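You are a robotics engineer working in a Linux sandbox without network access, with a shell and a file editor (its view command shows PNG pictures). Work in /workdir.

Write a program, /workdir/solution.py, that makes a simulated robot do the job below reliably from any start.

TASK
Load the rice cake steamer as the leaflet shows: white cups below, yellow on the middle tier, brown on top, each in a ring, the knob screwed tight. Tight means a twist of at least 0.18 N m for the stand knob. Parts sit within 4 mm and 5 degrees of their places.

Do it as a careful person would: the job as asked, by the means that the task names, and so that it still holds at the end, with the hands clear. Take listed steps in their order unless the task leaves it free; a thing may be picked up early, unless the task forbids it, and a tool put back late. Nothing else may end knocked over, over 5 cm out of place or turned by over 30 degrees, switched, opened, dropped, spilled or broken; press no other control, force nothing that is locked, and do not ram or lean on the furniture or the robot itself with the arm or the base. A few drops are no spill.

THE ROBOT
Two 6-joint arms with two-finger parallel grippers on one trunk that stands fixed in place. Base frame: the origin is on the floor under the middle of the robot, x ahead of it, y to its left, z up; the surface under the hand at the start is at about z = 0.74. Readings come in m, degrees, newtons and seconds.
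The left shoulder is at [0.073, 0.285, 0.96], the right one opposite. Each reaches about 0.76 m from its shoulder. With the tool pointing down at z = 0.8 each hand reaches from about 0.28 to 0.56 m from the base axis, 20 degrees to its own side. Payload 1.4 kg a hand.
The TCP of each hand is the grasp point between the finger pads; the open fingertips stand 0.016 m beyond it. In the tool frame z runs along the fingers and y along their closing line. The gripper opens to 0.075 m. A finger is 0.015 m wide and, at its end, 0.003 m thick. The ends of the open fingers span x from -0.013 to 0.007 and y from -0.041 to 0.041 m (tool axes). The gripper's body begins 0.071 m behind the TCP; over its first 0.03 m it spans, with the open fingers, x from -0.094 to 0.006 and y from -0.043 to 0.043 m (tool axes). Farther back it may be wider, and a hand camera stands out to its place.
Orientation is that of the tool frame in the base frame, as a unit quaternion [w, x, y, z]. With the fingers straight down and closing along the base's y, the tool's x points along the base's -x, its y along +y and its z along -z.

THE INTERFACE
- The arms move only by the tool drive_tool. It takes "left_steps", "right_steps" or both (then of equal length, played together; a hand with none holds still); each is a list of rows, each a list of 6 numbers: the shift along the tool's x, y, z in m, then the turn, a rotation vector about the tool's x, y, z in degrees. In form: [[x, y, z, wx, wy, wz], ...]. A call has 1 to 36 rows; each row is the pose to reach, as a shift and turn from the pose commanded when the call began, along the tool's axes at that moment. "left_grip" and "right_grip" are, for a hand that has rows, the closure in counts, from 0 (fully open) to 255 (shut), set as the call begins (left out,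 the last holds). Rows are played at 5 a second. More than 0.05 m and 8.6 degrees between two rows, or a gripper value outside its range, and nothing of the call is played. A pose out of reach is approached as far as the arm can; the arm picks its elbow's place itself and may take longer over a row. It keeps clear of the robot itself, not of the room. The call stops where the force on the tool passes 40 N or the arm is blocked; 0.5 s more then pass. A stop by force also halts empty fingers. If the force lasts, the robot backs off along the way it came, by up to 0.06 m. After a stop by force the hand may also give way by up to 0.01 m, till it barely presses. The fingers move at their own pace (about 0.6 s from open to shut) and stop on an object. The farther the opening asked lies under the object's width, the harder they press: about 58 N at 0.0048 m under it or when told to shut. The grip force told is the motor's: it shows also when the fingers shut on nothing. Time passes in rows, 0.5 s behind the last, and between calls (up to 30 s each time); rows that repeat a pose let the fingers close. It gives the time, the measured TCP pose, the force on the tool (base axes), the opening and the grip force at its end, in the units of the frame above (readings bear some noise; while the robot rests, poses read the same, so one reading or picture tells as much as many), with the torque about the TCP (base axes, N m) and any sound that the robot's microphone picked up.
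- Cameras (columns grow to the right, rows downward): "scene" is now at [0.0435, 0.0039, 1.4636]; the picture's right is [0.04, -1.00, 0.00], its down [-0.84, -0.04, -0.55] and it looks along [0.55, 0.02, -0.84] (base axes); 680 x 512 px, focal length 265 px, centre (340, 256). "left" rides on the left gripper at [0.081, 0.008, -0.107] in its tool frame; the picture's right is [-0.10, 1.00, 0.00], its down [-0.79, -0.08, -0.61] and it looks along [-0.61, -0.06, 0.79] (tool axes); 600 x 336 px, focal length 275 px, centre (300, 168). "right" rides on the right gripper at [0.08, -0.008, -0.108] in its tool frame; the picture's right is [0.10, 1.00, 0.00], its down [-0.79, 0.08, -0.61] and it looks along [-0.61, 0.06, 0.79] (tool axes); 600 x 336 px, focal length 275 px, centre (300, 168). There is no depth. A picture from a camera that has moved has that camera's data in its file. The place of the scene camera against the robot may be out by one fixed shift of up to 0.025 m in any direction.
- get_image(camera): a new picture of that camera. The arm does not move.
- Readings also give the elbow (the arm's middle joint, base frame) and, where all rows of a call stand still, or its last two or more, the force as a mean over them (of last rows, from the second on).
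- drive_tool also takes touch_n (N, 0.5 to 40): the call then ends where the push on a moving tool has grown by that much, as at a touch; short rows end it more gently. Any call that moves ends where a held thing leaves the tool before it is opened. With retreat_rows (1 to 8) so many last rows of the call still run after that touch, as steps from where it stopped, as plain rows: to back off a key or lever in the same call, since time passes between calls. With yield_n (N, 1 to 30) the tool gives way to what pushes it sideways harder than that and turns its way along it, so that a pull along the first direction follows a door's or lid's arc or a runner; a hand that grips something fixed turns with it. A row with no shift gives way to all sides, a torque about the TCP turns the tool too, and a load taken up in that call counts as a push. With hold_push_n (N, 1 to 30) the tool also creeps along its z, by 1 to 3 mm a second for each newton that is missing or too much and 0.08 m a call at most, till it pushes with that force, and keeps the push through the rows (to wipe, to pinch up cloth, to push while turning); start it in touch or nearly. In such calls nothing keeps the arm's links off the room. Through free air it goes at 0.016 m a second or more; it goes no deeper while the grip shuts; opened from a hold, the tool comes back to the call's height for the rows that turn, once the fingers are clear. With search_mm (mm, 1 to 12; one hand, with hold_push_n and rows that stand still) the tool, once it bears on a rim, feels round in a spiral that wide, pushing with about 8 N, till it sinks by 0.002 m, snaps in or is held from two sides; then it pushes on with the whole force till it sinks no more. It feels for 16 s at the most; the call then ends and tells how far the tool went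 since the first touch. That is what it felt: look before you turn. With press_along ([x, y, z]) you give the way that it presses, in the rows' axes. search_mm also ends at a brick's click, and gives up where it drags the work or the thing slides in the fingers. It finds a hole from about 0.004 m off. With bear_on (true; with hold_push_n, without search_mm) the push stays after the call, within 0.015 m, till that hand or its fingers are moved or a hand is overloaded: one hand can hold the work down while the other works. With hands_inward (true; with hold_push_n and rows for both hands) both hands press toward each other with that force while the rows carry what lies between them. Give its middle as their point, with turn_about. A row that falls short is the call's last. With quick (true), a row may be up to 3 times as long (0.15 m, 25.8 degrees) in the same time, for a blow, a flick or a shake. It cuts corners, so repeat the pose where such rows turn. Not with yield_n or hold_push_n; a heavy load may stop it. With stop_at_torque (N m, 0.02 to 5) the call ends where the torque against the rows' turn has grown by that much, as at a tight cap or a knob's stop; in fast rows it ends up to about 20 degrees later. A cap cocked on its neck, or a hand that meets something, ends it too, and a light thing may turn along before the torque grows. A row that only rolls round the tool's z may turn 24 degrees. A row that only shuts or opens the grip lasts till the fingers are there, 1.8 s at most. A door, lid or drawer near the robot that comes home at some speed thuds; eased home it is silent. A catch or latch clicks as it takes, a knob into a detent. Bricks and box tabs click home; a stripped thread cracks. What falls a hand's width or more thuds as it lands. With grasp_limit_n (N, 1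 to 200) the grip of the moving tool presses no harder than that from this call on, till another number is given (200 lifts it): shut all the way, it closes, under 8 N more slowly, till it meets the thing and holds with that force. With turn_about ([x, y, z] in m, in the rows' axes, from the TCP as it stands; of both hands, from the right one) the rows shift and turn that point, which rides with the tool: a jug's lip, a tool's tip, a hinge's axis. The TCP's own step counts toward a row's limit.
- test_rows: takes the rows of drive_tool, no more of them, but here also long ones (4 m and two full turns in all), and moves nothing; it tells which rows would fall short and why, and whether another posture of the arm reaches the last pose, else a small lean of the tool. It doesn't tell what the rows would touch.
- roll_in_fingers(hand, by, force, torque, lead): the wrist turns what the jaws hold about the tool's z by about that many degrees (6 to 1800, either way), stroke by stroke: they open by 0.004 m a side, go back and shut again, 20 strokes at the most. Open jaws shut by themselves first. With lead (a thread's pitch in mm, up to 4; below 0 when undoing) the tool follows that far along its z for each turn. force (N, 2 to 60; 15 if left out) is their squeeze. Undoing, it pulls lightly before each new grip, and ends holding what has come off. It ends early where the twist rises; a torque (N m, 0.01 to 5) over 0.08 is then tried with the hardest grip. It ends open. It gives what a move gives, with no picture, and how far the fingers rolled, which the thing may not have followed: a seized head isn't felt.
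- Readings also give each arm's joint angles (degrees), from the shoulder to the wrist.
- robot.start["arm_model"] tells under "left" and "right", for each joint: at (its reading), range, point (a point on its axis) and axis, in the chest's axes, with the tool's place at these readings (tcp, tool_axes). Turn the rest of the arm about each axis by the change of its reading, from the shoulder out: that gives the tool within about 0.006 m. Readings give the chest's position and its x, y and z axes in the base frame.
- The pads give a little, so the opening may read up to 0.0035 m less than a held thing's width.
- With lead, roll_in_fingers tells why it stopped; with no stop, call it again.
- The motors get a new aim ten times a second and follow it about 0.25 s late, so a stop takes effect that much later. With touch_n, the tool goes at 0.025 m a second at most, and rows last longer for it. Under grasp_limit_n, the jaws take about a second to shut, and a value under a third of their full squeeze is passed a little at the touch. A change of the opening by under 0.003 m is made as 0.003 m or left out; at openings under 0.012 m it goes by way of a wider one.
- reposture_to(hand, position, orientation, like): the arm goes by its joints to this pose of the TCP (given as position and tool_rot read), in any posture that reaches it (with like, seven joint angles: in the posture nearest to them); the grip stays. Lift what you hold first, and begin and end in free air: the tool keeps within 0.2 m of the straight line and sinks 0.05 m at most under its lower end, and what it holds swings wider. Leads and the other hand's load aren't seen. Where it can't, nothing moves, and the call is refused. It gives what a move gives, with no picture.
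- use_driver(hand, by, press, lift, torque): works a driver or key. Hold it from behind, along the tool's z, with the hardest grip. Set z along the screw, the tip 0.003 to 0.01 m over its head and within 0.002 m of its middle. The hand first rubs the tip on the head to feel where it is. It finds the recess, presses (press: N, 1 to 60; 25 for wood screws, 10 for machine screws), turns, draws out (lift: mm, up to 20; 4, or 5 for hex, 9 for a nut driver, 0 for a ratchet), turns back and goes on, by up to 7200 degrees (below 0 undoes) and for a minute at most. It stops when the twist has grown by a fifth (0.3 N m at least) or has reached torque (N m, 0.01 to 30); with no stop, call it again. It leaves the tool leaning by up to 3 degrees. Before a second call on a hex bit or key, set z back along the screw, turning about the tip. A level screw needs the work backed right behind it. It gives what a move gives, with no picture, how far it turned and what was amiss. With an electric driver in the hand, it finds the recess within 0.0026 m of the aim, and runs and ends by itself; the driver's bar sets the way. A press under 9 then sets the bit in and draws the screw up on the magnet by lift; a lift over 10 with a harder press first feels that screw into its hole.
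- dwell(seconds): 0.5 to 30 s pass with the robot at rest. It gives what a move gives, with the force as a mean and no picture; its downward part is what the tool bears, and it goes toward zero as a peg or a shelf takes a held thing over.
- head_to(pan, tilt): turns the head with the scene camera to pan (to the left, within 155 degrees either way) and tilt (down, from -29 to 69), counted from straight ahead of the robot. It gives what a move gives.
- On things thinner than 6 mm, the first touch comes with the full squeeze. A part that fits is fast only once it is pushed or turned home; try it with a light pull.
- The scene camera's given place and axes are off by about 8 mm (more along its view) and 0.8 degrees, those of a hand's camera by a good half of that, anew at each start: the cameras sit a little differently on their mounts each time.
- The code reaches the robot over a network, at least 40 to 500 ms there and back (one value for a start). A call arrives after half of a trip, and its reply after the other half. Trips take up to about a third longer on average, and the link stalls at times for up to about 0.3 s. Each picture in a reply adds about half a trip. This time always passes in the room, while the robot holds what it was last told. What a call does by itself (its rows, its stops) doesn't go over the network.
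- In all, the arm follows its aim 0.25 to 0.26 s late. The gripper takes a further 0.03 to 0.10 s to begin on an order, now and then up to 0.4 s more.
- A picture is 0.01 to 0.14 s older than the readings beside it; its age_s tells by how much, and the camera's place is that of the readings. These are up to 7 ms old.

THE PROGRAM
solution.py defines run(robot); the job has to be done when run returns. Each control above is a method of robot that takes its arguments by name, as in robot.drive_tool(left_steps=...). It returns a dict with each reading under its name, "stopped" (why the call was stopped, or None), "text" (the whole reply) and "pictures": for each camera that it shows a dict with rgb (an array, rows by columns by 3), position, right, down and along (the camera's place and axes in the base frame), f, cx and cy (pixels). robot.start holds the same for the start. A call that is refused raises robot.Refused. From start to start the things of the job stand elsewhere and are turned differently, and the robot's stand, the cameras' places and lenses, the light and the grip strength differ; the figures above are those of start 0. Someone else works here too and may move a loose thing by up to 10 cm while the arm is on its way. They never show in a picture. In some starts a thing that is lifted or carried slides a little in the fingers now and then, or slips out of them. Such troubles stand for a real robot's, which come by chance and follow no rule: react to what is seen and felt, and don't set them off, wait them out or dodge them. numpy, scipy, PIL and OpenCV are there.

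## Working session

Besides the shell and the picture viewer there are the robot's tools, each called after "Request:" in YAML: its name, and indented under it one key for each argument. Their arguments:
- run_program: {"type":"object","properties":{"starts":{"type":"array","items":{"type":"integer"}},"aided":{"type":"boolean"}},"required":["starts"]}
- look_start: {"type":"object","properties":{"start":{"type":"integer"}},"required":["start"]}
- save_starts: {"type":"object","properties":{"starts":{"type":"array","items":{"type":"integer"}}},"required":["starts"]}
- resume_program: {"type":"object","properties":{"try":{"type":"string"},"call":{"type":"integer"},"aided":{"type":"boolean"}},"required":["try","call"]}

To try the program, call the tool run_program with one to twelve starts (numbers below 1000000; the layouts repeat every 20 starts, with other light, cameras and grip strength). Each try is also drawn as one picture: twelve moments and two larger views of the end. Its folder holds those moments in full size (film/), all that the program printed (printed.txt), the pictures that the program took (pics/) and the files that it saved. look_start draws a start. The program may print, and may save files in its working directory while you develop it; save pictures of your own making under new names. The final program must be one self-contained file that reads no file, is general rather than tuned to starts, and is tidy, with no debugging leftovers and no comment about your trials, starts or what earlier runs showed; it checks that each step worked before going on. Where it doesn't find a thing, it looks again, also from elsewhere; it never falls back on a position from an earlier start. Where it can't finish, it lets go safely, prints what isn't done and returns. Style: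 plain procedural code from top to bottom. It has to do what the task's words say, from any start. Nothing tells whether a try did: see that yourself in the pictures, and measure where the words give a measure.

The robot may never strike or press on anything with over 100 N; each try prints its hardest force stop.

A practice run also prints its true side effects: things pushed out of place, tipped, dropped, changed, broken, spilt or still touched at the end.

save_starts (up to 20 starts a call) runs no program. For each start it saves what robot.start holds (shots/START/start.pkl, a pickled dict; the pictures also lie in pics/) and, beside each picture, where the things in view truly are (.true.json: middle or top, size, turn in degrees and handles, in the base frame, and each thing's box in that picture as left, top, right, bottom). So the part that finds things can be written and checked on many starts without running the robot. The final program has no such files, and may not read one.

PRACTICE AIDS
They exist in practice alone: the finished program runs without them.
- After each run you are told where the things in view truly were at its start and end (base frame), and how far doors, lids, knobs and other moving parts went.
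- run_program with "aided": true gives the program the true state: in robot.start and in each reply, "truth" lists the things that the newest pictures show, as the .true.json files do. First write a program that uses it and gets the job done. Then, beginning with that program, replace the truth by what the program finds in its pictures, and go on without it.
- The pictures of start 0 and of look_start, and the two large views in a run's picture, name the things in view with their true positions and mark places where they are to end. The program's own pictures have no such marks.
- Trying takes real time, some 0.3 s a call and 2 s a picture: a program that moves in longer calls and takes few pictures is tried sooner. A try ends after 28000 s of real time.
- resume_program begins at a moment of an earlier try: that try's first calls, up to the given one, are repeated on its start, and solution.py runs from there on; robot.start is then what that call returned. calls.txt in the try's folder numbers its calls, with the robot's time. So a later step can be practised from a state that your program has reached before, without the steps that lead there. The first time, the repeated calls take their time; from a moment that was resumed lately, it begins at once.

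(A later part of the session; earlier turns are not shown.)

```bash
cd /workdir; cat parts/00_head.py parts/10_kin.py parts/20_cam.py
```

```text
"""Load the rice cake steamer: white cups, tier, yellow cups, tier, brown cups, knob.

Lengths are in metres and angles in degrees. A pose is [x, y, z, heading, tilt, side]:
at zero angles the fingers point down and the hand's camera is on the robot's side.
"""
import cv2
import numpy as np
from scipy import ndimage
from scipy.optimize import least_squares, minimize
from scipy.spatial.transform import Rotation

# The robot.
HANDS = ("left", "right")
SHOULDER = {"left": np.array([0.06, 0.3, 0.96]), "right": np.array([0.06, -0.3, 0.96])}
UPPER_ARM, FOREARM, WRIST_LINK = 0.264, np.array([0.245, 0.0, 0.06]), 0.074
WRIST_TO_TCP = np.array([0.044, 0.0, 0.1664])
JOINT_LOW = np.array([-140.0, -85.0, 29.0, -86.0, -85.0, -116.0])
JOINT_HIGH = np.array([140.0, 115.0, 170.0, 86.0, 85.0, 116.0])
JOINT_LAG = np.array([[-0.42, -1.55, -0.95, -0.75, -0.75, -0.65], [0.42, 1.2, 0.63, 0.65, 0.75, 0.7]])
JOINT_SOFTNESS = np.array([0.72, 0.85, 0.85, 4.6, 4.6, 4.6])
JOINT_GIVE = np.array([0.5, 0.06, 0.02, 0.06, 0.14, 0.1])
STRAIGHT_ELBOW, FULL_OPENING = 13.8, 0.075
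PARK = {"left": np.array([0.09, 0.51, 0.99, 80.0, 0.0, 0.0]),
        "right": np.array([0.25, -0.37, 0.99, -10.0, 0.0, 0.0])}
POLAR_SCALE = np.array([1, 0.007, 1, 0.002, 0.002, 0.002])
DOWN = np.diag([-1.0, 1.0, -1.0])
UP = np.array([0.0, 0.0, 1.0])

# The parts. A plate's heights count from its upper face.
TABLE_Z, MAT_Z = 0.74, 0.75
PLATE_R, PLATE_THICK, STAND_PLATE_H, TIER_PITCH = 0.0825, 0.003, 0.021, 0.042
SLEEVE_R, SLEEVE_H, POST_R, POST_TOP = 0.011, 0.039, 0.004, 0.909
RING_AT, RING_H = 0.052, 0.005
CUP_R, CUP_H, FOOT_R = 0.024, 0.028, 0.0188
KNOB_R, KNOB_H, KNOB_LEAD_IN, THREAD_PITCH = 0.015, 0.025, 0.0075, 0.00125
HOLES = np.array([[r * np.cos(np.radians(a + 90 * k)), r * np.sin(np.radians(a + 90 * k)), 0.0]
                  for k in range(4)
                  for r, a in ((0.030, 0), (0.044, 0), (0.058, 0), (0.070, 8), (0.070, -8))])
# Outlines: the rim's radius and half width, the side's two ends (radius, depth) and the side's weight.
OUTLINES = {"cup": (0.0232, 0.0008, (0.0221, 0.007), (0.0193, 0.025), 0.6),
            "knob": (0.0125, 0.0, (0.0147, 0.004), (0.0147, 0.016), 1.15)}
COLOURS = ("white", "yellow", "brown")
# The batters' tints, log(red / green) and log(green / blue), from pale with glare to full.
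TINTS = np.linspace([[0.0, 0.04], [0.12, 0.45], [0.27, 0.14]], [[0.12, 0.15], [0.26, 1.2], [0.57, 0.66]], 6)
HEIGHTS, WIDTHS = {"cup": CUP_H, "knob": KNOB_H, "tier": PLATE_THICK}, {"cup": 0.046, "knob": 0.028, "tier": 0.02}
WEIGHTS = {"cup": 0.4, "knob": 0.2, "tier": 3.0}
SURE, FAIR, FAINT = 0.46, 0.38, 0.27
LEANING, FALLEN, SIDE_ON = 12, 45, 0.18

# Gripping.
GRIP_POINT, HOVER = np.array([-0.004, 0.0, 0.0]), 0.045
TILTS, HEADINGS = np.arange(-30, 41, 5.0), np.arange(-135, 136, 7.5)
OPENINGS = {"cup": 0.068, "knob": 0.052, "tier": 0.046}
GRIP_HEIGHTS = {"cup": 0.0, "knob": -0.007, "tier": 0.031}
GRIP_FORCES = {"cup": 30, "knob": 40, "tier": 200}

# The knob's last twist (N m, as read with the joints' friction in it) and the push that keeps the stand from spinning (N).
TWIST_AIM, TWIST_ENOUGH, TWIST_PRESS = 0.44, 0.33, 20

# The grid on which the table is mapped.
GRID = 0.002
GRID_X, GRID_Y = np.arange(0.12, 0.9, GRID), np.arange(-0.6, 0.86, GRID)


# ---------------------------------------------------------------- geometry

def turn(axis, angle):
    """Rotations about the x, y or z axis (0, 1, 2)."""
    c, s = np.cos(np.radians(angle)), np.sin(np.radians(angle))
    R = np.zeros(np.shape(angle) + (3, 3))
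    i, j = (axis + 1) % 3, (axis + 2) % 3
    R[..., axis, axis] = 1
    R[..., i, i] = R[..., j, j] = c
    R[..., j, i], R[..., i, j] = s, -s
    return R


def from_rotvec(w):
    return cv2.Rodrigues(np.radians(np.asarray(w, float)))[0]


def to_rotvec(R):
    return Rotation.from_matrix(R).as_rotvec(degrees=True)


def wrap(angle, period=360.0):
    return (angle + period / 2) % period - period / 2


def bearing(v):
    return np.degrees(np.arctan2(v[..., 1], v[..., 0]))


def lean(R):
    """The angle between a thing's own axis and the vertical."""
    return float(np.degrees(np.arccos(np.clip(R[2, 2], -1, 1))))


def flat_distance(a, b):
    return float(np.hypot(a[0] - b[0], a[1] - b[1]))


def axes_of(pose):
    return turn(2, pose[..., 3]) @ turn(1, -pose[..., 4]) @ turn(0, pose[..., 5]) @ DOWN


def pose_of(p, R):
    M = R @ DOWN
    angles = np.stack([np.arctan2(M[..., 1, 0], M[..., 0, 0]), np.arcsin(np.clip(M[..., 2, 0], -1, 1)),
                       np.arctan2(M[..., 2, 1], M[..., 2, 2])], -1)
    return np.concatenate([np.broadcast_to(p, angles.shape), np.degrees(angles)], -1)


def raised(pose, height):
    return pose + np.array([0, 0, height, 0, 0, 0])


def forward(hand, q):
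    """The TCP's place and axes at the joint angles q."""
    swing, upper = turn(2, q[..., 0]), turn(1, q[..., 1])
    fore, link = turn(1, q[..., 1] + q[..., 2] - 90), turn(1, q[..., 1] + q[..., 2] + q[..., 3] - 180)
    wrist = np.array([0.02, 0, 0]) + upper @ (UP * UPPER_ARM) + fore @ FOREARM - link @ (UP * WRIST_LINK)
    R = swing @ link @ turn(0, q[..., 4]) @ turn(2, q[..., 5]) @ DOWN
    return SHOULDER[hand] + (swing @ wrist[..., None])[..., 0] + R @ WRIST_TO_TCP, R


def inverse(hand, p, R):
    """The joint angles for a place and axes; out of reach, the elbow comes out straight."""
    wrist = p - R @ WRIST_TO_TCP - SHOULDER[hand]
    swing = bearing(wrist)
    M = turn(2, -swing) @ R @ DOWN
    pitch = np.arctan2(M[..., 0, 2], M[..., 2, 2])
    r = np.hypot(wrist[..., 0], wrist[..., 1]) - 0.02 + WRIST_LINK * np.sin(pitch)
    z = wrist[..., 2] + WRIST_LINK * np.cos(pitch)
    fore = np.linalg.norm(FOREARM)
    bend = np.arccos(np.clip((r * r + z * z - UPPER_ARM ** 2 - fore ** 2) / (2 * UPPER_ARM * fore), -1, 1))
    shoulder = np.arctan2(r, z) - np.arctan2(fore * np.sin(bend), UPPER_ARM + fore * np.cos(bend))
    elbow = bend + np.arctan2(FOREARM[2], FOREARM[0])
    return np.degrees(np.stack([np.radians(swing), shoulder, elbow, pitch + np.pi - shoulder - elbow,
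                                -np.arcsin(np.clip(M[..., 1, 2], -1, 1)),
                                np.arctan2(M[..., 1, 0], M[..., 1, 1])], -1))


def joint_error(errors, q):
    """How far the links stand from what the motors read: fixed offsets and sag under gravity."""
    sag = np.zeros(np.shape(q))
    sag[..., 1] = errors[6] * (np.sin(np.radians(q[..., 1])) - 0.3)
    sag[..., 3] = errors[7] * np.sin(np.radians(q[..., 1] + q[..., 2] + q[..., 3]))
    return errors[:6] + sag


def real_forward(hand, errors, q):
    """As forward, with the joints' errors and the tilt and shift of the arm's foot."""
    p, R = forward(hand, q + joint_error(errors, q))
    foot = from_rotvec([*errors[8:10], 0])
    return SHOULDER[hand] + errors[10:13] + (p - SHOULDER[hand]) @ foot.T, foot @ R


def true_place(arm, q=None):
    return real_forward(arm["hand"], arm["errors"], arm["q"] if q is None else q)


def true_pose(arm):
    return pose_of(*true_place(arm))


def joints_for(arm, pose):
    """The joint angles that bring the real hand to a pose."""
    hand, errors = arm["hand"], arm["errors"]
    foot = from_rotvec([*errors[8:10], 0])
    q = inverse(hand, SHOULDER[hand] + (pose[..., :3] - SHOULDER[hand] - errors[10:13]) @ foot, foot.T @ axes_of(pose))
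    return q - joint_error(errors, q - joint_error(errors, q))


def joint_room(arm, poses):
    """For each pose, the least distance of any joint from its limits, at the motors or at the links."""
    motors, links = [np.minimum(q - JOINT_LOW, JOINT_HIGH - q).min(-1)
                     for q in (joints_for(arm, poses), inverse(arm["hand"], poses[..., :3], axes_of(poses)))]
    return np.minimum(motors, links + 2)


# ---------------------------------------------------------------- pictures

def make_view(picture):
    u, _, vt = np.linalg.svd(np.array([picture["right"], picture["down"], picture["along"]], float).T)
    return {"rgb": picture["rgb"].astype(np.float32), "p": np.array(picture["position"], float), "R": u @ vt,
            "f": picture["f"], "c": np.array([picture["cx"] - 0.5, picture["cy"] - 0.5])}


def project(view, points):
    q = (np.asarray(points) - view["p"]) @ view["R"]
    return view["f"] * q[..., :2] / np.maximum(q[..., 2:], 1e-3) + view["c"]


def onto_plane(view, pixels, point, normal=UP):
    d = (np.asarray(pixels, float) - view["c"]) / view["f"]
    d = np.concatenate([d, np.ones(d.shape[:-1] + (1,))], -1) @ view["R"].T
    return view["p"] + d * (np.dot(point - view["p"], normal) / (d @ normal))[..., None]


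def sample(image, pixels):
    """The image at sub-pixel places (rows, columns, 2); zero outside it."""
    pixels = pixels.astype(np.float32)
    return cv2.remap(image, pixels[..., 0], pixels[..., 1], cv2.INTER_LINEAR, borderValue=0)


def warmth(rgb):
    """Red against blue: below zero on the mat, near zero on steel, above it on wood and batter."""
    return np.log((rgb[..., 0] + 6) / (rgb[..., 2] + 6))


def disc(radius):
    return cv2.getStructuringElement(cv2.MORPH_ELLIPSE, (2 * radius + 1, 2 * radius + 1))


def dark_spots(view, p, R, half):
    """Spots the size of a steam hole on the plane (p, R): their places on it and their pixels."""
    step = 0.0006
    g = np.arange(-half, half, step)
    X, Y = np.meshgrid(g, g)
    grey = sample(view["rgb"].mean(2) + 4, project(view, p + X[..., None] * R[:, 0] + Y[..., None] * R[:, 1]))
    inside = cv2.erode((grey > 0).astype(np.uint8), disc(7), borderValue=0) > 0
    soft = cv2.GaussianBlur(grey, (0, 0), 1.2)
    dip = cv2.GaussianBlur(1 - soft / np.maximum(cv2.morphologyEx(soft, cv2.MORPH_CLOSE, disc(8)), 1), (0, 0), 2)
    peaks = (dip == cv2.dilate(dip, disc(5))) & (dip > 0.08) & inside
    yy, xx = np.mgrid[-9:10, -9:10]
    rr = np.hypot(xx, yy)
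    around = (rr > 7) & (rr < 9.5)
    slope = np.linalg.pinv(np.c_[np.ones(around.sum()), xx[around], yy[around]])
    spots = []
    for y, x in np.argwhere(peaks[9:-9, 9:-9]) + 9:
        patch = soft[y - 9:y + 10, x - 9:x + 10]
        k = slope @ patch[around]
        dark = 1 - patch / np.maximum(k[0] + k[1] * xx + k[2] * yy, 1)
        depth = dark[rr < 2.5].mean()
        if depth > 0.1 and np.percentile(dark[around], 92) < 0.5 * depth:
            weight = np.clip(dark - 0.4 * depth, 0, 0.5 * depth) * (rr < 7.5)
            spots.append(np.array([g[x], g[y]]) + step * np.array([(weight * xx).sum(), (weight * yy).sum()]) / weight.sum())
    spots = np.array(spots).reshape(-1, 2)
    return spots, project(view, p + spots @ R[:, :2].T)


def pixel_slopes(view, p, R, points):
    """The pixels of a thing's points, and how they change with its shift and turn (radians)."""
    arms = points @ R.T
    q = (arms + p - view["p"]) @ view["R"]
    D = np.zeros((len(points), 2, 3))
    D[:, 0, 0] = D[:, 1, 1] = 1
    D[:, :, 2] = -q[:, :2] / q[:, 2:]
    D = (D * (view["f"] / q[:, 2])[:, None, None]) @ view["R"].T
    return view["f"] * q[:, :2] / q[:, 2:] + view["c"], np.concatenate([D, np.cross(arms[:, None, :], D)], 2)


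def belief_rows(p, R, belief):
    """Least-squares rows that hold a thing near the place and axis that it is believed to have."""
    axis, spread, tilt = R[:, 2], np.broadcast_to(belief["spread"], 3), np.radians(belief["tilt"])
    rows = np.zeros((6, 6))
    rows[:3, :3] = np.diag(1 / spread)
    rows[3:, 3:] = (np.eye(3) - np.outer(axis, axis)) / tilt + np.outer(axis, axis)
    return rows, np.r_[(belief["p"] - p) / spread, np.cross(axis, belief["R"][:, 2]) / tilt]


def fit_holes(view, spots, pairs, p, R, belief):
    """The plate's pose, and its covariance, from pairs {hole: spot}."""
    noise = 0.2
    for step in range(6):
        pixels, slopes = pixel_slopes(view, p, R, HOLES[list(pairs)])
        miss = (spots[list(pairs.values())] - pixels) / noise
        weight = 1 / np.sqrt(1 + (miss ** 2).sum(1) / 4 * (step > 2))
        rows, rest = belief_rows(p, R, belief)
        A = np.vstack([(slopes * weight[:, None, None]).reshape(-1, 6) / noise, rows])
        cov = np.linalg.inv(A.T @ A)
        change = cov @ A.T @ np.r_[(miss * weight[:, None]).ravel(), rest]
        p, R = p + change[:3], from_rotvec(np.degrees(change[3:])) @ R
    return p, R, cov


def grow_match(view, spots, pairs, p, R, belief):
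    """Add holes to a match, those first whose pixels are best foretold."""
    for _ in range(8):
        p, R, cov = fit_holes(view, spots, pairs, p, R, belief)
        pixels, slopes = pixel_slopes(view, p, R, HOLES)
        doubt = slopes @ cov @ slopes.transpose(0, 2, 1) + 0.09 * np.eye(2)
        miss = spots[None] - pixels[:, None]
        far = np.einsum("hsi,hij,hsj->hs", miss, np.linalg.inv(doubt), miss)
        fitting = [h for h in np.argsort(np.linalg.det(doubt)) if far[h].min() < 12]
        fresh = [h for h in fitting if h not in pairs][:max(2, len(pairs) // 2)]
        grown = {h: int(far[h].argmin()) for h in fitting if h in pairs or h in fresh}
        if grown == pairs:
            break
        pairs = grown
        if len(pairs) < 3:
            break
    return pairs, p, R, cov


def find_plate(view, p, R=np.eye(3), reach=0.05, spread=0.03, tilt=5.0, least=7):
    """The pose of a plate within reach of p, from the pattern of its steam holes, or None."""
    belief = {"p": p, "R": R, "spread": spread, "tilt": tilt}
    places, spots = dark_spots(view, p, R, 0.08 + reach)
    if len(places) < least:
        return None
    at, holes = places @ [1, 1j], HOLES[:, :2] @ [1, 1j]
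    guesses = []
    for h, k in ((0, 1), (1, 2), (0, 2), (2, 3), (2, 4), (3, 4), (0, 5)):
        scale = (at[None] - at[:, None]) / (holes[k] - holes[h])
        middle = at[:, None] - scale * holes[h]
        for a, b in np.argwhere((abs(abs(scale) - 1) < 0.06 + tilt / 20) & (abs(middle) < reach)):
            miss = abs(middle[a, b] + scale[a, b] * holes[:, None] - at[None]).min(1)
            guesses.append((-np.exp(-miss / 0.003).sum(), {h: a, k: b}, middle[a, b], np.angle(scale[a, b], deg=True)))
    best = ({},)
    for _, pairs, middle, yaw in sorted(guesses, key=lambda guess: guess[0])[:12]:
        match = grow_match(view, spots, pairs, p + R[:, :2] @ [middle.real, middle.imag], R @ turn(2, yaw), belief)
        best = max(best, match, key=lambda m: len(m[0]))
        if len(best[0]) >= 10:
            break
    if len(best[0]) < min(least, 5):
        return None
    places, spots = dark_spots(view, best[1], best[2], 0.082)
    gaps = np.linalg.norm(HOLES[:, None, :2] - places[None], axis=2)
    pairs = {h: int(gaps[h].argmin()) for h in range(len(HOLES)) if len(places) and gaps[h].min() < 0.001}
    if len(pairs) < 3:
        return None
    pairs, p, found, cov = grow_match(view, spots, pairs, best[1], best[2], belief)
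    if len(pairs) < least:
        return None
    quarter = 90 * np.round(bearing((R.T @ found)[:, 0]) / 90)
    return {"p": p, "R": found @ turn(2, -quarter), "cov": cov, "holes": len(pairs)}


def finger_outline():
    """Points on the open fingers' outline in tool axes, with the picture's side that is outside."""
    z = np.linspace(-0.024, 0.013, 20)
    back = np.c_[np.interp(z, [-0.024, 0, 0.01, 0.014], [-0.033, -0.018, -0.0098, -0.0062]), np.full(20, 0.0375), z]
    z = np.linspace(-0.044, 0.013, 20)
    front = np.c_[np.full(20, 0.0065), np.interp(z, [-0.045, -0.012, 0.004, 0.016], [0.0587, 0.0447, 0.0417, 0.0396]), z]
    one = np.vstack([back, front, np.tile([0.0055, 0.0388, 0.016], (5, 1))])
    outward = np.repeat([[-1.0, 0.0], [1.0, 0.0], [0.0, -1.0]], [20, 20, 5], axis=0)
    return np.vstack([one, one * [1, -1, 1]]), np.vstack([outward, outward * [-1, 1]])


def find_mount(arm, views):
    """Where the hand's camera really sits on its mount, from the fingers' outline in its pictures."""
    image = cv2.GaussianBlur(np.mean([np.log(v["rgb"].mean(2) + 20) for v in views], 0), (0, 0), 0.6)
    points, outward = finger_outline()
    place, axes = arm["told_mount"]

    def contrast(shifts, twist, gap):
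        view = dict(views[0], p=place, R=from_rotvec(twist) @ axes)
        pixels = project(view, points - shifts[:, None])
        step = sample(image, pixels + gap * outward) - sample(image, pixels - gap * outward)
        return np.tanh(step / 0.6).mean(1)

    across, along = np.arange(-0.012, 0.0125, 0.001), np.arange(-0.024, 0.025, 0.002)
    shifts = np.stack(np.meshgrid(across, across, along), -1).reshape(-1, 3) @ axes.T
    start = shifts[contrast(shifts, np.zeros(3), 2.0).argmax()]
    fit = minimize(lambda x: 0.002 * (x[3:] ** 2).sum() - contrast(x[None, :3] / 1000, x[3:], 0.9)[0],
                   np.r_[start * 1000, 0, 0, 0], method="Nelder-Mead",
                   options={"initial_simplex": np.r_[start * 1000, 0, 0, 0] + np.vstack([np.zeros(6), np.diag([1, 1, 1, .3, .3, .3])])})
    return np.r_[fit.x[:3] / 1000, fit.x[3:]], -fit.fun
```

```bash
cd /workdir; cat parts/25_rims.py parts/30_space.py
```

```text
def edge_fields(view):
    """The picture's sharp colour edges as doubled-angle vectors, weak ones raised: as they are, and softened."""
    if "edges" not in view:
        fine, broad = [[cv2.Scharr(cv2.GaussianBlur(np.sqrt(view["rgb"] / view["rgb"].mean() + 0.05), (0, 0), blur),
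                                   cv2.CV_32F, i, 1 - i, scale=1 / 32) for i in (1, 0)] for blur in (0.5, 2.5)]
        size, broad_size = [np.sqrt((gx * gx + gy * gy).sum(2)) + 1e-6 for gx, gy in (fine, broad)]
        sharp = np.maximum(size - 0.8 * broad_size, 0)
        sharp /= np.hypot(cv2.dilate(sharp, disc(1)), 0.025)
        gx, gy = fine
        field = np.dstack([(gx * gx - gy * gy).sum(2), 2 * (gx * gy).sum(2)]) * (sharp / size ** 2)[..., None]
        view["edges"] = field, 1.5 * cv2.GaussianBlur(field, (0, 0), 1.8)
    return view["edges"]


def edge_marks(view, point, along, half, soft):
    """How well the picture shows lines of some half width at points (camera axes) that run along given ways.

    Gives a mark for each point and the length that its way has in the picture.
    """
    depth = np.maximum(point[2], 0.02)
    u, v = point[:2] / depth
    nx, ny = along[1] - v * along[2], u * along[2] - along[0]
    length = np.hypot(nx, ny) + 1e-9
    nx, ny, half = nx / length, ny / length, np.maximum(view["f"] * half / depth, 0.5)
    u, v = view["f"] * u + view["c"][0], view["f"] * v + view["c"][1]
    edge = sum(sample(edge_fields(view)[int(soft)], np.dstack([u + side * half * nx, v + side * half * ny])) for side in (-1, 1))
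    return (edge[..., 0] * (nx * nx - ny * ny) + edge[..., 1] * 2 * nx * ny) / 2, length


def rim_frames(view, centres, axes):
    """Round things in the camera's axes: their centres and axes, the radius across the view and the one that points away."""
    c = ((centres - view["p"]) @ view["R"]).astype(np.float32)
    n = np.broadcast_to(axes @ view["R"], c.shape).astype(np.float32)
    a = np.cross(c + np.float32([1e-4, 0, 0]), n)
    a /= np.linalg.norm(a, axis=1)[:, None]
    return [x.T[..., None] for x in (c, n, a, np.cross(n, a))]


def outline_marks(view, kind, centres, axes, soft=False, spokes=48):
    """How well the picture shows a cup or the knob with its top at each of these centres: its rim and its sides."""
    if kind == "whole":
        return whole_marks(view, centres, axes, soft, spokes // 2)
    radius, half, (upper, first), (lower, last), weight = OUTLINES[kind]
    c, n, a, b = rim_frames(view, centres, axes)
    width = np.clip(-(n * c).sum(0) / np.linalg.norm(c, axis=0), 0.1, 1)
    angle = (np.arange(spokes, dtype=np.float32) + 0.5) * 2 * np.pi / spokes
    angle = np.arctan2(np.sqrt(width) * np.sin(angle), np.cos(angle))
    cos, sin = np.cos(angle), np.sin(angle)
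    rim = edge_marks(view, c + radius * (cos * a + sin * b), cos * b - sin * a, half, soft)[0].mean(1)
    side, down = np.repeat(np.float32([-1, 1]), 5), np.tile(np.linspace(0, 1, 5, dtype=np.float32), 2)
    slant = side * a * (lower - upper) - n * (last - first)
    wall = edge_marks(view, c + side * a * upper - n * first + down * slant, slant, 0, soft)[0].mean(1)
    return rim + np.clip(weight - width[:, 0], 0, 0.35) * (wall - rim)


def whole_parts(view, centres, axes, soft, spokes):
    """Marks and lengths along all that is in sight of a cup's rim, its foot and its two sides."""
    c, n, a, b = rim_frames(view, centres, axes)
    away, share = (n * c).sum(0), (np.arange(spokes, dtype=np.float32) + 0.5) / spokes
    limb = np.arccos(np.clip((away * (CUP_R - FOOT_R) / CUP_H - CUP_R) / ((b * c).sum(0) + 1e-6), -1, 1))
    parts = []
    for radius, depth, hidden in ((CUP_R - 0.0004, 0, limb * (away > 0)), (FOOT_R, CUP_H, limb * (away < CUP_H))):
        angle = hidden + 2 * (np.pi - hidden) * share
        parts.append(edge_marks(view, c - depth * n + radius * (np.cos(angle) * b + np.sin(angle) * a),
                                radius * 2 * (np.pi - hidden) * (np.cos(angle) * a - np.sin(angle) * b), 0, soft))
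    for side in (-1, 1):
        out = np.cos(limb) * b + side * np.sin(limb) * a
        slant = out * (FOOT_R - CUP_R + 0.001) - n * CUP_H
        parts.append(edge_marks(view, c + out * (CUP_R - 0.001) + share * slant, 1.5 * slant * np.sin(limb), 0, soft))
    return np.array(parts).transpose(1, 0, 2, 3)


def whole_marks(view, centres, axes, soft, spokes):
    """How well the picture shows the whole outline of a cup in each of these poses."""
    marks, lengths = whole_parts(view, centres, axes, soft, spokes)
    return np.minimum((marks * lengths).sum((0, 2)) / lengths.sum((0, 2)), marks[0].mean(1) + 0.08)


def axes_along(axis):
    """The axes of a thing that leans so that its own vertical is this axis."""
    pivot = np.cross(UP, axis)
    return from_rotvec(pivot / (np.linalg.norm(pivot) + 1e-12) * np.degrees(np.arccos(np.clip(axis[2], -1, 1))))


def facing(view, centres, axes):
    """How squarely things turn their tops to the camera: 1 from straight above, 0 from the side."""
    sight = view["p"] - centres
    return (sight * axes).sum(-1) / np.linalg.norm(sight, axis=-1)


def shows_batter(view, p, R):
    """Whether a cup in this pose stands, and lets the camera look into it."""
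    return lean(R) <= FALLEN and facing(view, p, R[:, 2]) > SIDE_ON


def fit_outline(view, kind, p, R, spread, tilt, whole=False):
    """The pose of a cup or the knob near a believed one that best fits the picture, with its mark."""
    rng, scale = np.random.default_rng(0), np.r_[np.broadcast_to(spread, 3), [np.radians(tilt)] * 2]
    outline = "whole" if whole or kind == "cup" and not shows_batter(view, p, R) else kind

    def poses(x):
        axes = R[:, 2] + (x * scale)[:, 3:] @ R[:, :2].T
        return p + (x * scale)[:, :3], axes / np.linalg.norm(axes, axis=1)[:, None]

    x = rng.normal(size=(3000, 5)) * rng.choice([0.3, 1.0], (3000, 1))
    for step in range(22):
        soft = step < 3 and np.linalg.norm(p - view["p"]) < 0.5
        doubt = 0.012 * np.log1p(6 * x ** 2).sum(1) + 0.05 * np.maximum(abs(x) - 2.5, 0).sum(1)
        x = x[np.argsort(doubt - outline_marks(view, outline, *poses(x), soft))[:80 - 3 * step]]
        a, b, c = x[rng.integers(len(x), size=(3, 350))]
        x = np.vstack([x, a + rng.uniform(0.1, 0.7, (350, 1)) * (b - c) + 0.2 * 0.85 ** step * rng.normal(size=a.shape)])
    centres, axes = poses(x[:1])
    return {"kind": kind, "p": centres[0], "R": axes_along(axes[0]), "mark": outline_marks(view, outline, centres, axes)[0]}


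# ---------------------------------------------------------------- free space

def hand_points(hand, opening):
    """Points on the surface of the fingers, gripper and camera, in tool axes."""
    half, points = opening / 2, []
    for z in np.linspace(0.016, -0.056, 10):
        back = np.interp(z, [-0.06, -0.02, 0, 0.016], [-0.075, -0.033, -0.019, -0.011])
        thick = np.interp(z, [-0.06, -0.045, -0.012, 0.016], [0.024, 0.021, 0.007, 0.003])
        points += [(x, s * (half + thick), z) for s in (-1, 1) for x in np.linspace(back, 0.007, int((0.007 - back) / 0.01) + 2)]
        points += [(x, s * half, z) for s in (-1, 1) for x in (back, 0.007)]
    for z, wide, step in ((-0.062, max(half + 0.024, 0.05), 0.01), (-0.08, 0.05, 0.02), (-0.1, 0.05, 0.02)):
        xs, ys = np.linspace(-0.094, 0.007, int(0.1 / step) + 1), np.linspace(-wide, wide, int(0.1 / step) + 1)
        points += [(x, y, z) for x in xs for y in ys if z > -0.07 or x in xs[[0, -1]] or abs(y) == wide]
    points += [(-0.044 + 0.032 * np.cos(a), 0.032 * np.sin(a), z)
               for a in np.linspace(0, 2 * np.pi, 10, endpoint=False) for z in (-0.125, -0.15)]
    side = 0.008 if hand == "left" else -0.008
    cube = np.stack(np.meshgrid(*[[-0.017, 0, 0.017]] * 3), -1).reshape(-1, 3) @ turn(1, -37.6).T
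    bracket = [(x, side * x / 0.08 + y, -0.115 - 0.2 * (0.08 - x)) for x in np.arange(-0.01, 0.08, 0.012) for y in (-0.007, 0.007)]
    return np.vstack([points, cube + [0.088, side, -0.116], bracket])


def circle(radius, z, count):
    a = np.linspace(0, 2 * np.pi, count, endpoint=False)
    return np.c_[radius * np.cos(a), radius * np.sin(a), np.full(count, z)]


def body_points(arm, opening=None):
    """The hand's points and those of what it holds."""
    points = hand_points(arm["hand"], arm["opening"] if opening is None else opening)
    held = arm["held"]
    if held is None:
        return points
    shape = {"cup": np.vstack([circle(CUP_R, 0, 12), circle(0.019, -CUP_H, 12)]),
             "knob": np.vstack([circle(KNOB_R, 0, 8), circle(0.01, -KNOB_H, 8)]),
             "tier": np.vstack([circle(r, -PLATE_THICK, int(r * 450)) for r in np.linspace(0.006, PLATE_R, 7)])}[held["kind"]]
    return np.vstack([points, held["p"] + shape @ held["R"].T])


def ring_place(job, ring):
    return job["top"]["p"] + job["top"]["R"] @ turn(2, 45 + 90 * ring) @ [RING_AT, 0, 0]


def from_front(job, points):
    """How far points lie behind the mat's front edge, which is close to the table's."""
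    way, edge = job["front"]
    return ((points[..., 0] + 1j * points[..., 1]) / way).real - edge


def middle_of(thing):
    return thing["p"] - HEIGHTS[thing["kind"]] / 2 * thing["R"][:, 2]


def obstacles(job, skip=None):
    """What stands on the table, as upright cylinders (x, y, radius, top)."""
    plate = job["top"]["p"]
    found = [(*plate[:2], PLATE_R, plate[2] + RING_H), (*plate[:2], SLEEVE_R, plate[2] + SLEEVE_H),
             (*plate[:2], POST_R, POST_TOP)]
    found += [(*ring_place(job, ring)[:2], CUP_R, plate[2] + CUP_H) for ring in job["filled"]]
    for thing in job["things"]:
        (x, y, z), slope = middle_of(thing), np.sin(np.radians(lean(thing["R"])))
        top = z + abs(thing["p"][2] - z)
        if thing["kind"] == "tier":
            found.append((x, y, PLATE_R, top + RING_H + PLATE_R * slope))
        if thing is not skip:
            found.append({"cup": (x, y, CUP_R + 0.004 * slope, top + CUP_R * slope),
                          "knob": (x, y, KNOB_R, top), "tier": (x, y, SLEEVE_R, top + SLEEVE_H)}[thing["kind"]])
    return np.array(found + job["clutter"])


def clearance(job, arm, poses, points, cylinders):
    """For each pose, the least gap between the given points (or the wrist's motor) and the room."""
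    R = axes_of(poses)
    q = inverse(arm["hand"], poses[:, :3], R)
    link = turn(2, q[:, 0]) @ turn(1, q[:, 1] + q[:, 2] + q[:, 3] - 180)
    motor = np.array([(x, y, z) for x in (0.04, 0.06, 0.085) for y, z in ((-0.03, 0), (-0.02, -0.025), (0, -0.033), (0.02, -0.025), (0.03, 0))])
    cloud = np.concatenate([points @ R.transpose(0, 2, 1),
                            motor @ link.transpose(0, 2, 1) - (R @ WRIST_TO_TCP)[:, None]], 1) + poses[:, None, :3]
    x, y, z = cloud.astype(np.float32).transpose(2, 0, 1)
    back = job["back"][np.clip((y - GRID_Y[0]) / GRID, 0, len(GRID_Y) - 1).astype(int)]
    gap = np.minimum.reduce([z - MAT_Z + 0.006, np.maximum(x - 0.17, z - 0.865), y - job["wall"],
                             0.866 * (back - x) + 0.5 * (z - TABLE_Z)]).min(1)
    for cx, cy, radius, top in cylinders:
        near = np.hypot(poses[:, 0] - cx, poses[:, 1] - cy) < radius + 0.22
        near &= z.min(1) < top + 0.04
        if near.any():
            out, over = np.hypot(x[near] - cx, y[near] - cy) - radius, z[near] - top
            apart = np.where((out > 0) & (over > 0), np.hypot(out, over), np.maximum(out, over))
            gap[near] = np.minimum(gap[near], apart.min(1))
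    return np.minimum(gap, 0.04)


def to_polar(hand, pose):
    offset = pose[:3] - SHOULDER[hand]
    return np.array([np.hypot(*offset[:2]), bearing(offset), pose[2], wrap(pose[3] - bearing(offset)), pose[4], pose[5]])


def from_polar(hand, polar):
    r, a = polar[..., 0], np.radians(polar[..., 1])
    return np.stack([SHOULDER[hand][0] + r * np.cos(a), SHOULDER[hand][1] + r * np.sin(a), polar[..., 2],
                     polar[..., 1] + polar[..., 3], polar[..., 4], polar[..., 5]], -1)


def leg_length(a, b):
    """The way between two polar poses, with a turn of 7 degrees counted as 0.04 m."""
    d = b - a
    shift = np.linalg.norm([d[0], np.radians(d[1]) * max(a[0], b[0]), d[2]])
    return max(shift, np.linalg.norm([d[1] + d[3], d[4], d[5]]) * 0.04 / 7)


def grow_route(start, end, low, high, free_share, rng):
    """Grow two random trees, from the start and from the end, till they meet; give the corners between, or None."""
    trees = [([start], [None]), ([end], [None])]
    for step in range(700):
        nodes = trees[step % 2][0]
        target = rng.uniform(low, high)
        if rng.random() < 0.5:
            target = np.clip(nodes[rng.integers(len(nodes))] + rng.normal(size=6) * 0.04 / POLAR_SCALE * (rng.random(6) < 0.5), low, high)
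        for joining, (nodes, parents) in enumerate((trees[step % 2], trees[1 - step % 2])):
            near = np.linalg.norm((nodes - target) * POLAR_SCALE, axis=1).argmin()
            share = free_share(nodes[near], target)
            if share < 0.1:
                break
            target = nodes[near] + (1 if share == 1 else 0.7 * share) * (target - nodes[near])
            nodes.append(target)
            parents.append(near)
            if joining and share == 1:
                halves = [[len(nodes) - 1] for nodes, _ in trees]
                for half, (_, parents) in zip(halves, trees):
                    while half[-1]:
                        half.append(parents[half[-1]])
                return [trees[0][0][i] for i in halves[0][::-1]] + [trees[1][0][i] for i in halves[1][1:]]
    return None


def shorten(route, free_share, rng):
    """Drop corners from a route, and pull the others toward the line between their neighbours."""
    for _ in range(5):
        i = 0
        while i < len(route) - 2:
            reach = next((j for j in range(len(route) - 1, i + 1, -1) if free_share(route[i], route[j]) == 1), i + 1)
            route, i = route[:i + 1] + route[reach:], i + 1
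        for i in list(range(1, len(route) - 1)) * 5:
            between = route[i - 1] + rng.uniform(0.2, 0.8) * (route[i + 1] - route[i - 1])
            corner = route[i] + rng.uniform(0.2, 1) * (between - route[i]) * (rng.random(6) < 0.5)
            if free_share(route[i - 1], corner) == free_share(corner, route[i + 1]) == 1:
                route[i] = corner
    return route


def plan_route(job, arm, goal):
    """The corners (polar poses) of a short route that keeps clear of everything, and a load well over the table; or None."""
    hand, points, cylinders = arm["hand"], body_points(arm), obstacles(job)
    start, end = to_polar(hand, true_pose(arm)), to_polar(hand, goal)
    ends = from_polar(hand, np.array([start, end]))
    end_gaps, end_room = clearance(job, arm, ends, points, cylinders), joint_room(arm, ends)

    def free_share(a, b):
        poses = from_polar(hand, np.linspace(a, b, int(np.linalg.norm((b - a) * POLAR_SCALE) / 0.01) + 2)[1:])
        away = np.linalg.norm(poses[:, None, :3] - ends[:, :3], axis=2) + 0.001 * abs(wrap(poses[:, None, 3] - ends[:, 3]))
        needed = np.minimum((np.minimum(end_gaps - 0.002, 0.01) + 10 * margin * np.maximum(away - 0.03, 0)).min(1), margin)
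        free = joint_room(arm, poses) > np.minimum((end_room - 0.5 + 20 * away).min(1), 1)
        if arm["held"] is not None:
            free &= from_front(job, poses) > np.minimum((from_front(job, ends) - 0.015 + 0.3 * np.minimum(away, 0.2)).min(1), inward)
        free &= clearance(job, arm, poses, points, cylinders) >= needed
        return 1 if free.all() else free.argmin() / len(free)

    slant = 15 * (arm["held"] is None)
    low = np.minimum(np.minimum(start, end) - [0.12, 20, 0.01, 45, slant, 0], [0.3, 180, 2, 180, 90, 90])
    high = np.maximum(np.maximum(start, end) + [0.03, 20, 0.05, 45, slant, 0], [0, -180, 1.0, -180, -90, -90])
    rng = np.random.default_rng(int(arm["reply"]["time_s"] * 10))
    for margin, inward in ((0.022, 0.1), (0.015, 0.07), (0.015, 0.03), (0.009, -1)):
        route = [start, end] if free_share(start, end) == 1 else grow_route(start, end, np.maximum(low, [0.2] + [-180] * 5), high, free_share, rng)
        if route is not None:
            return shorten(route, free_share, rng)
    return None
```

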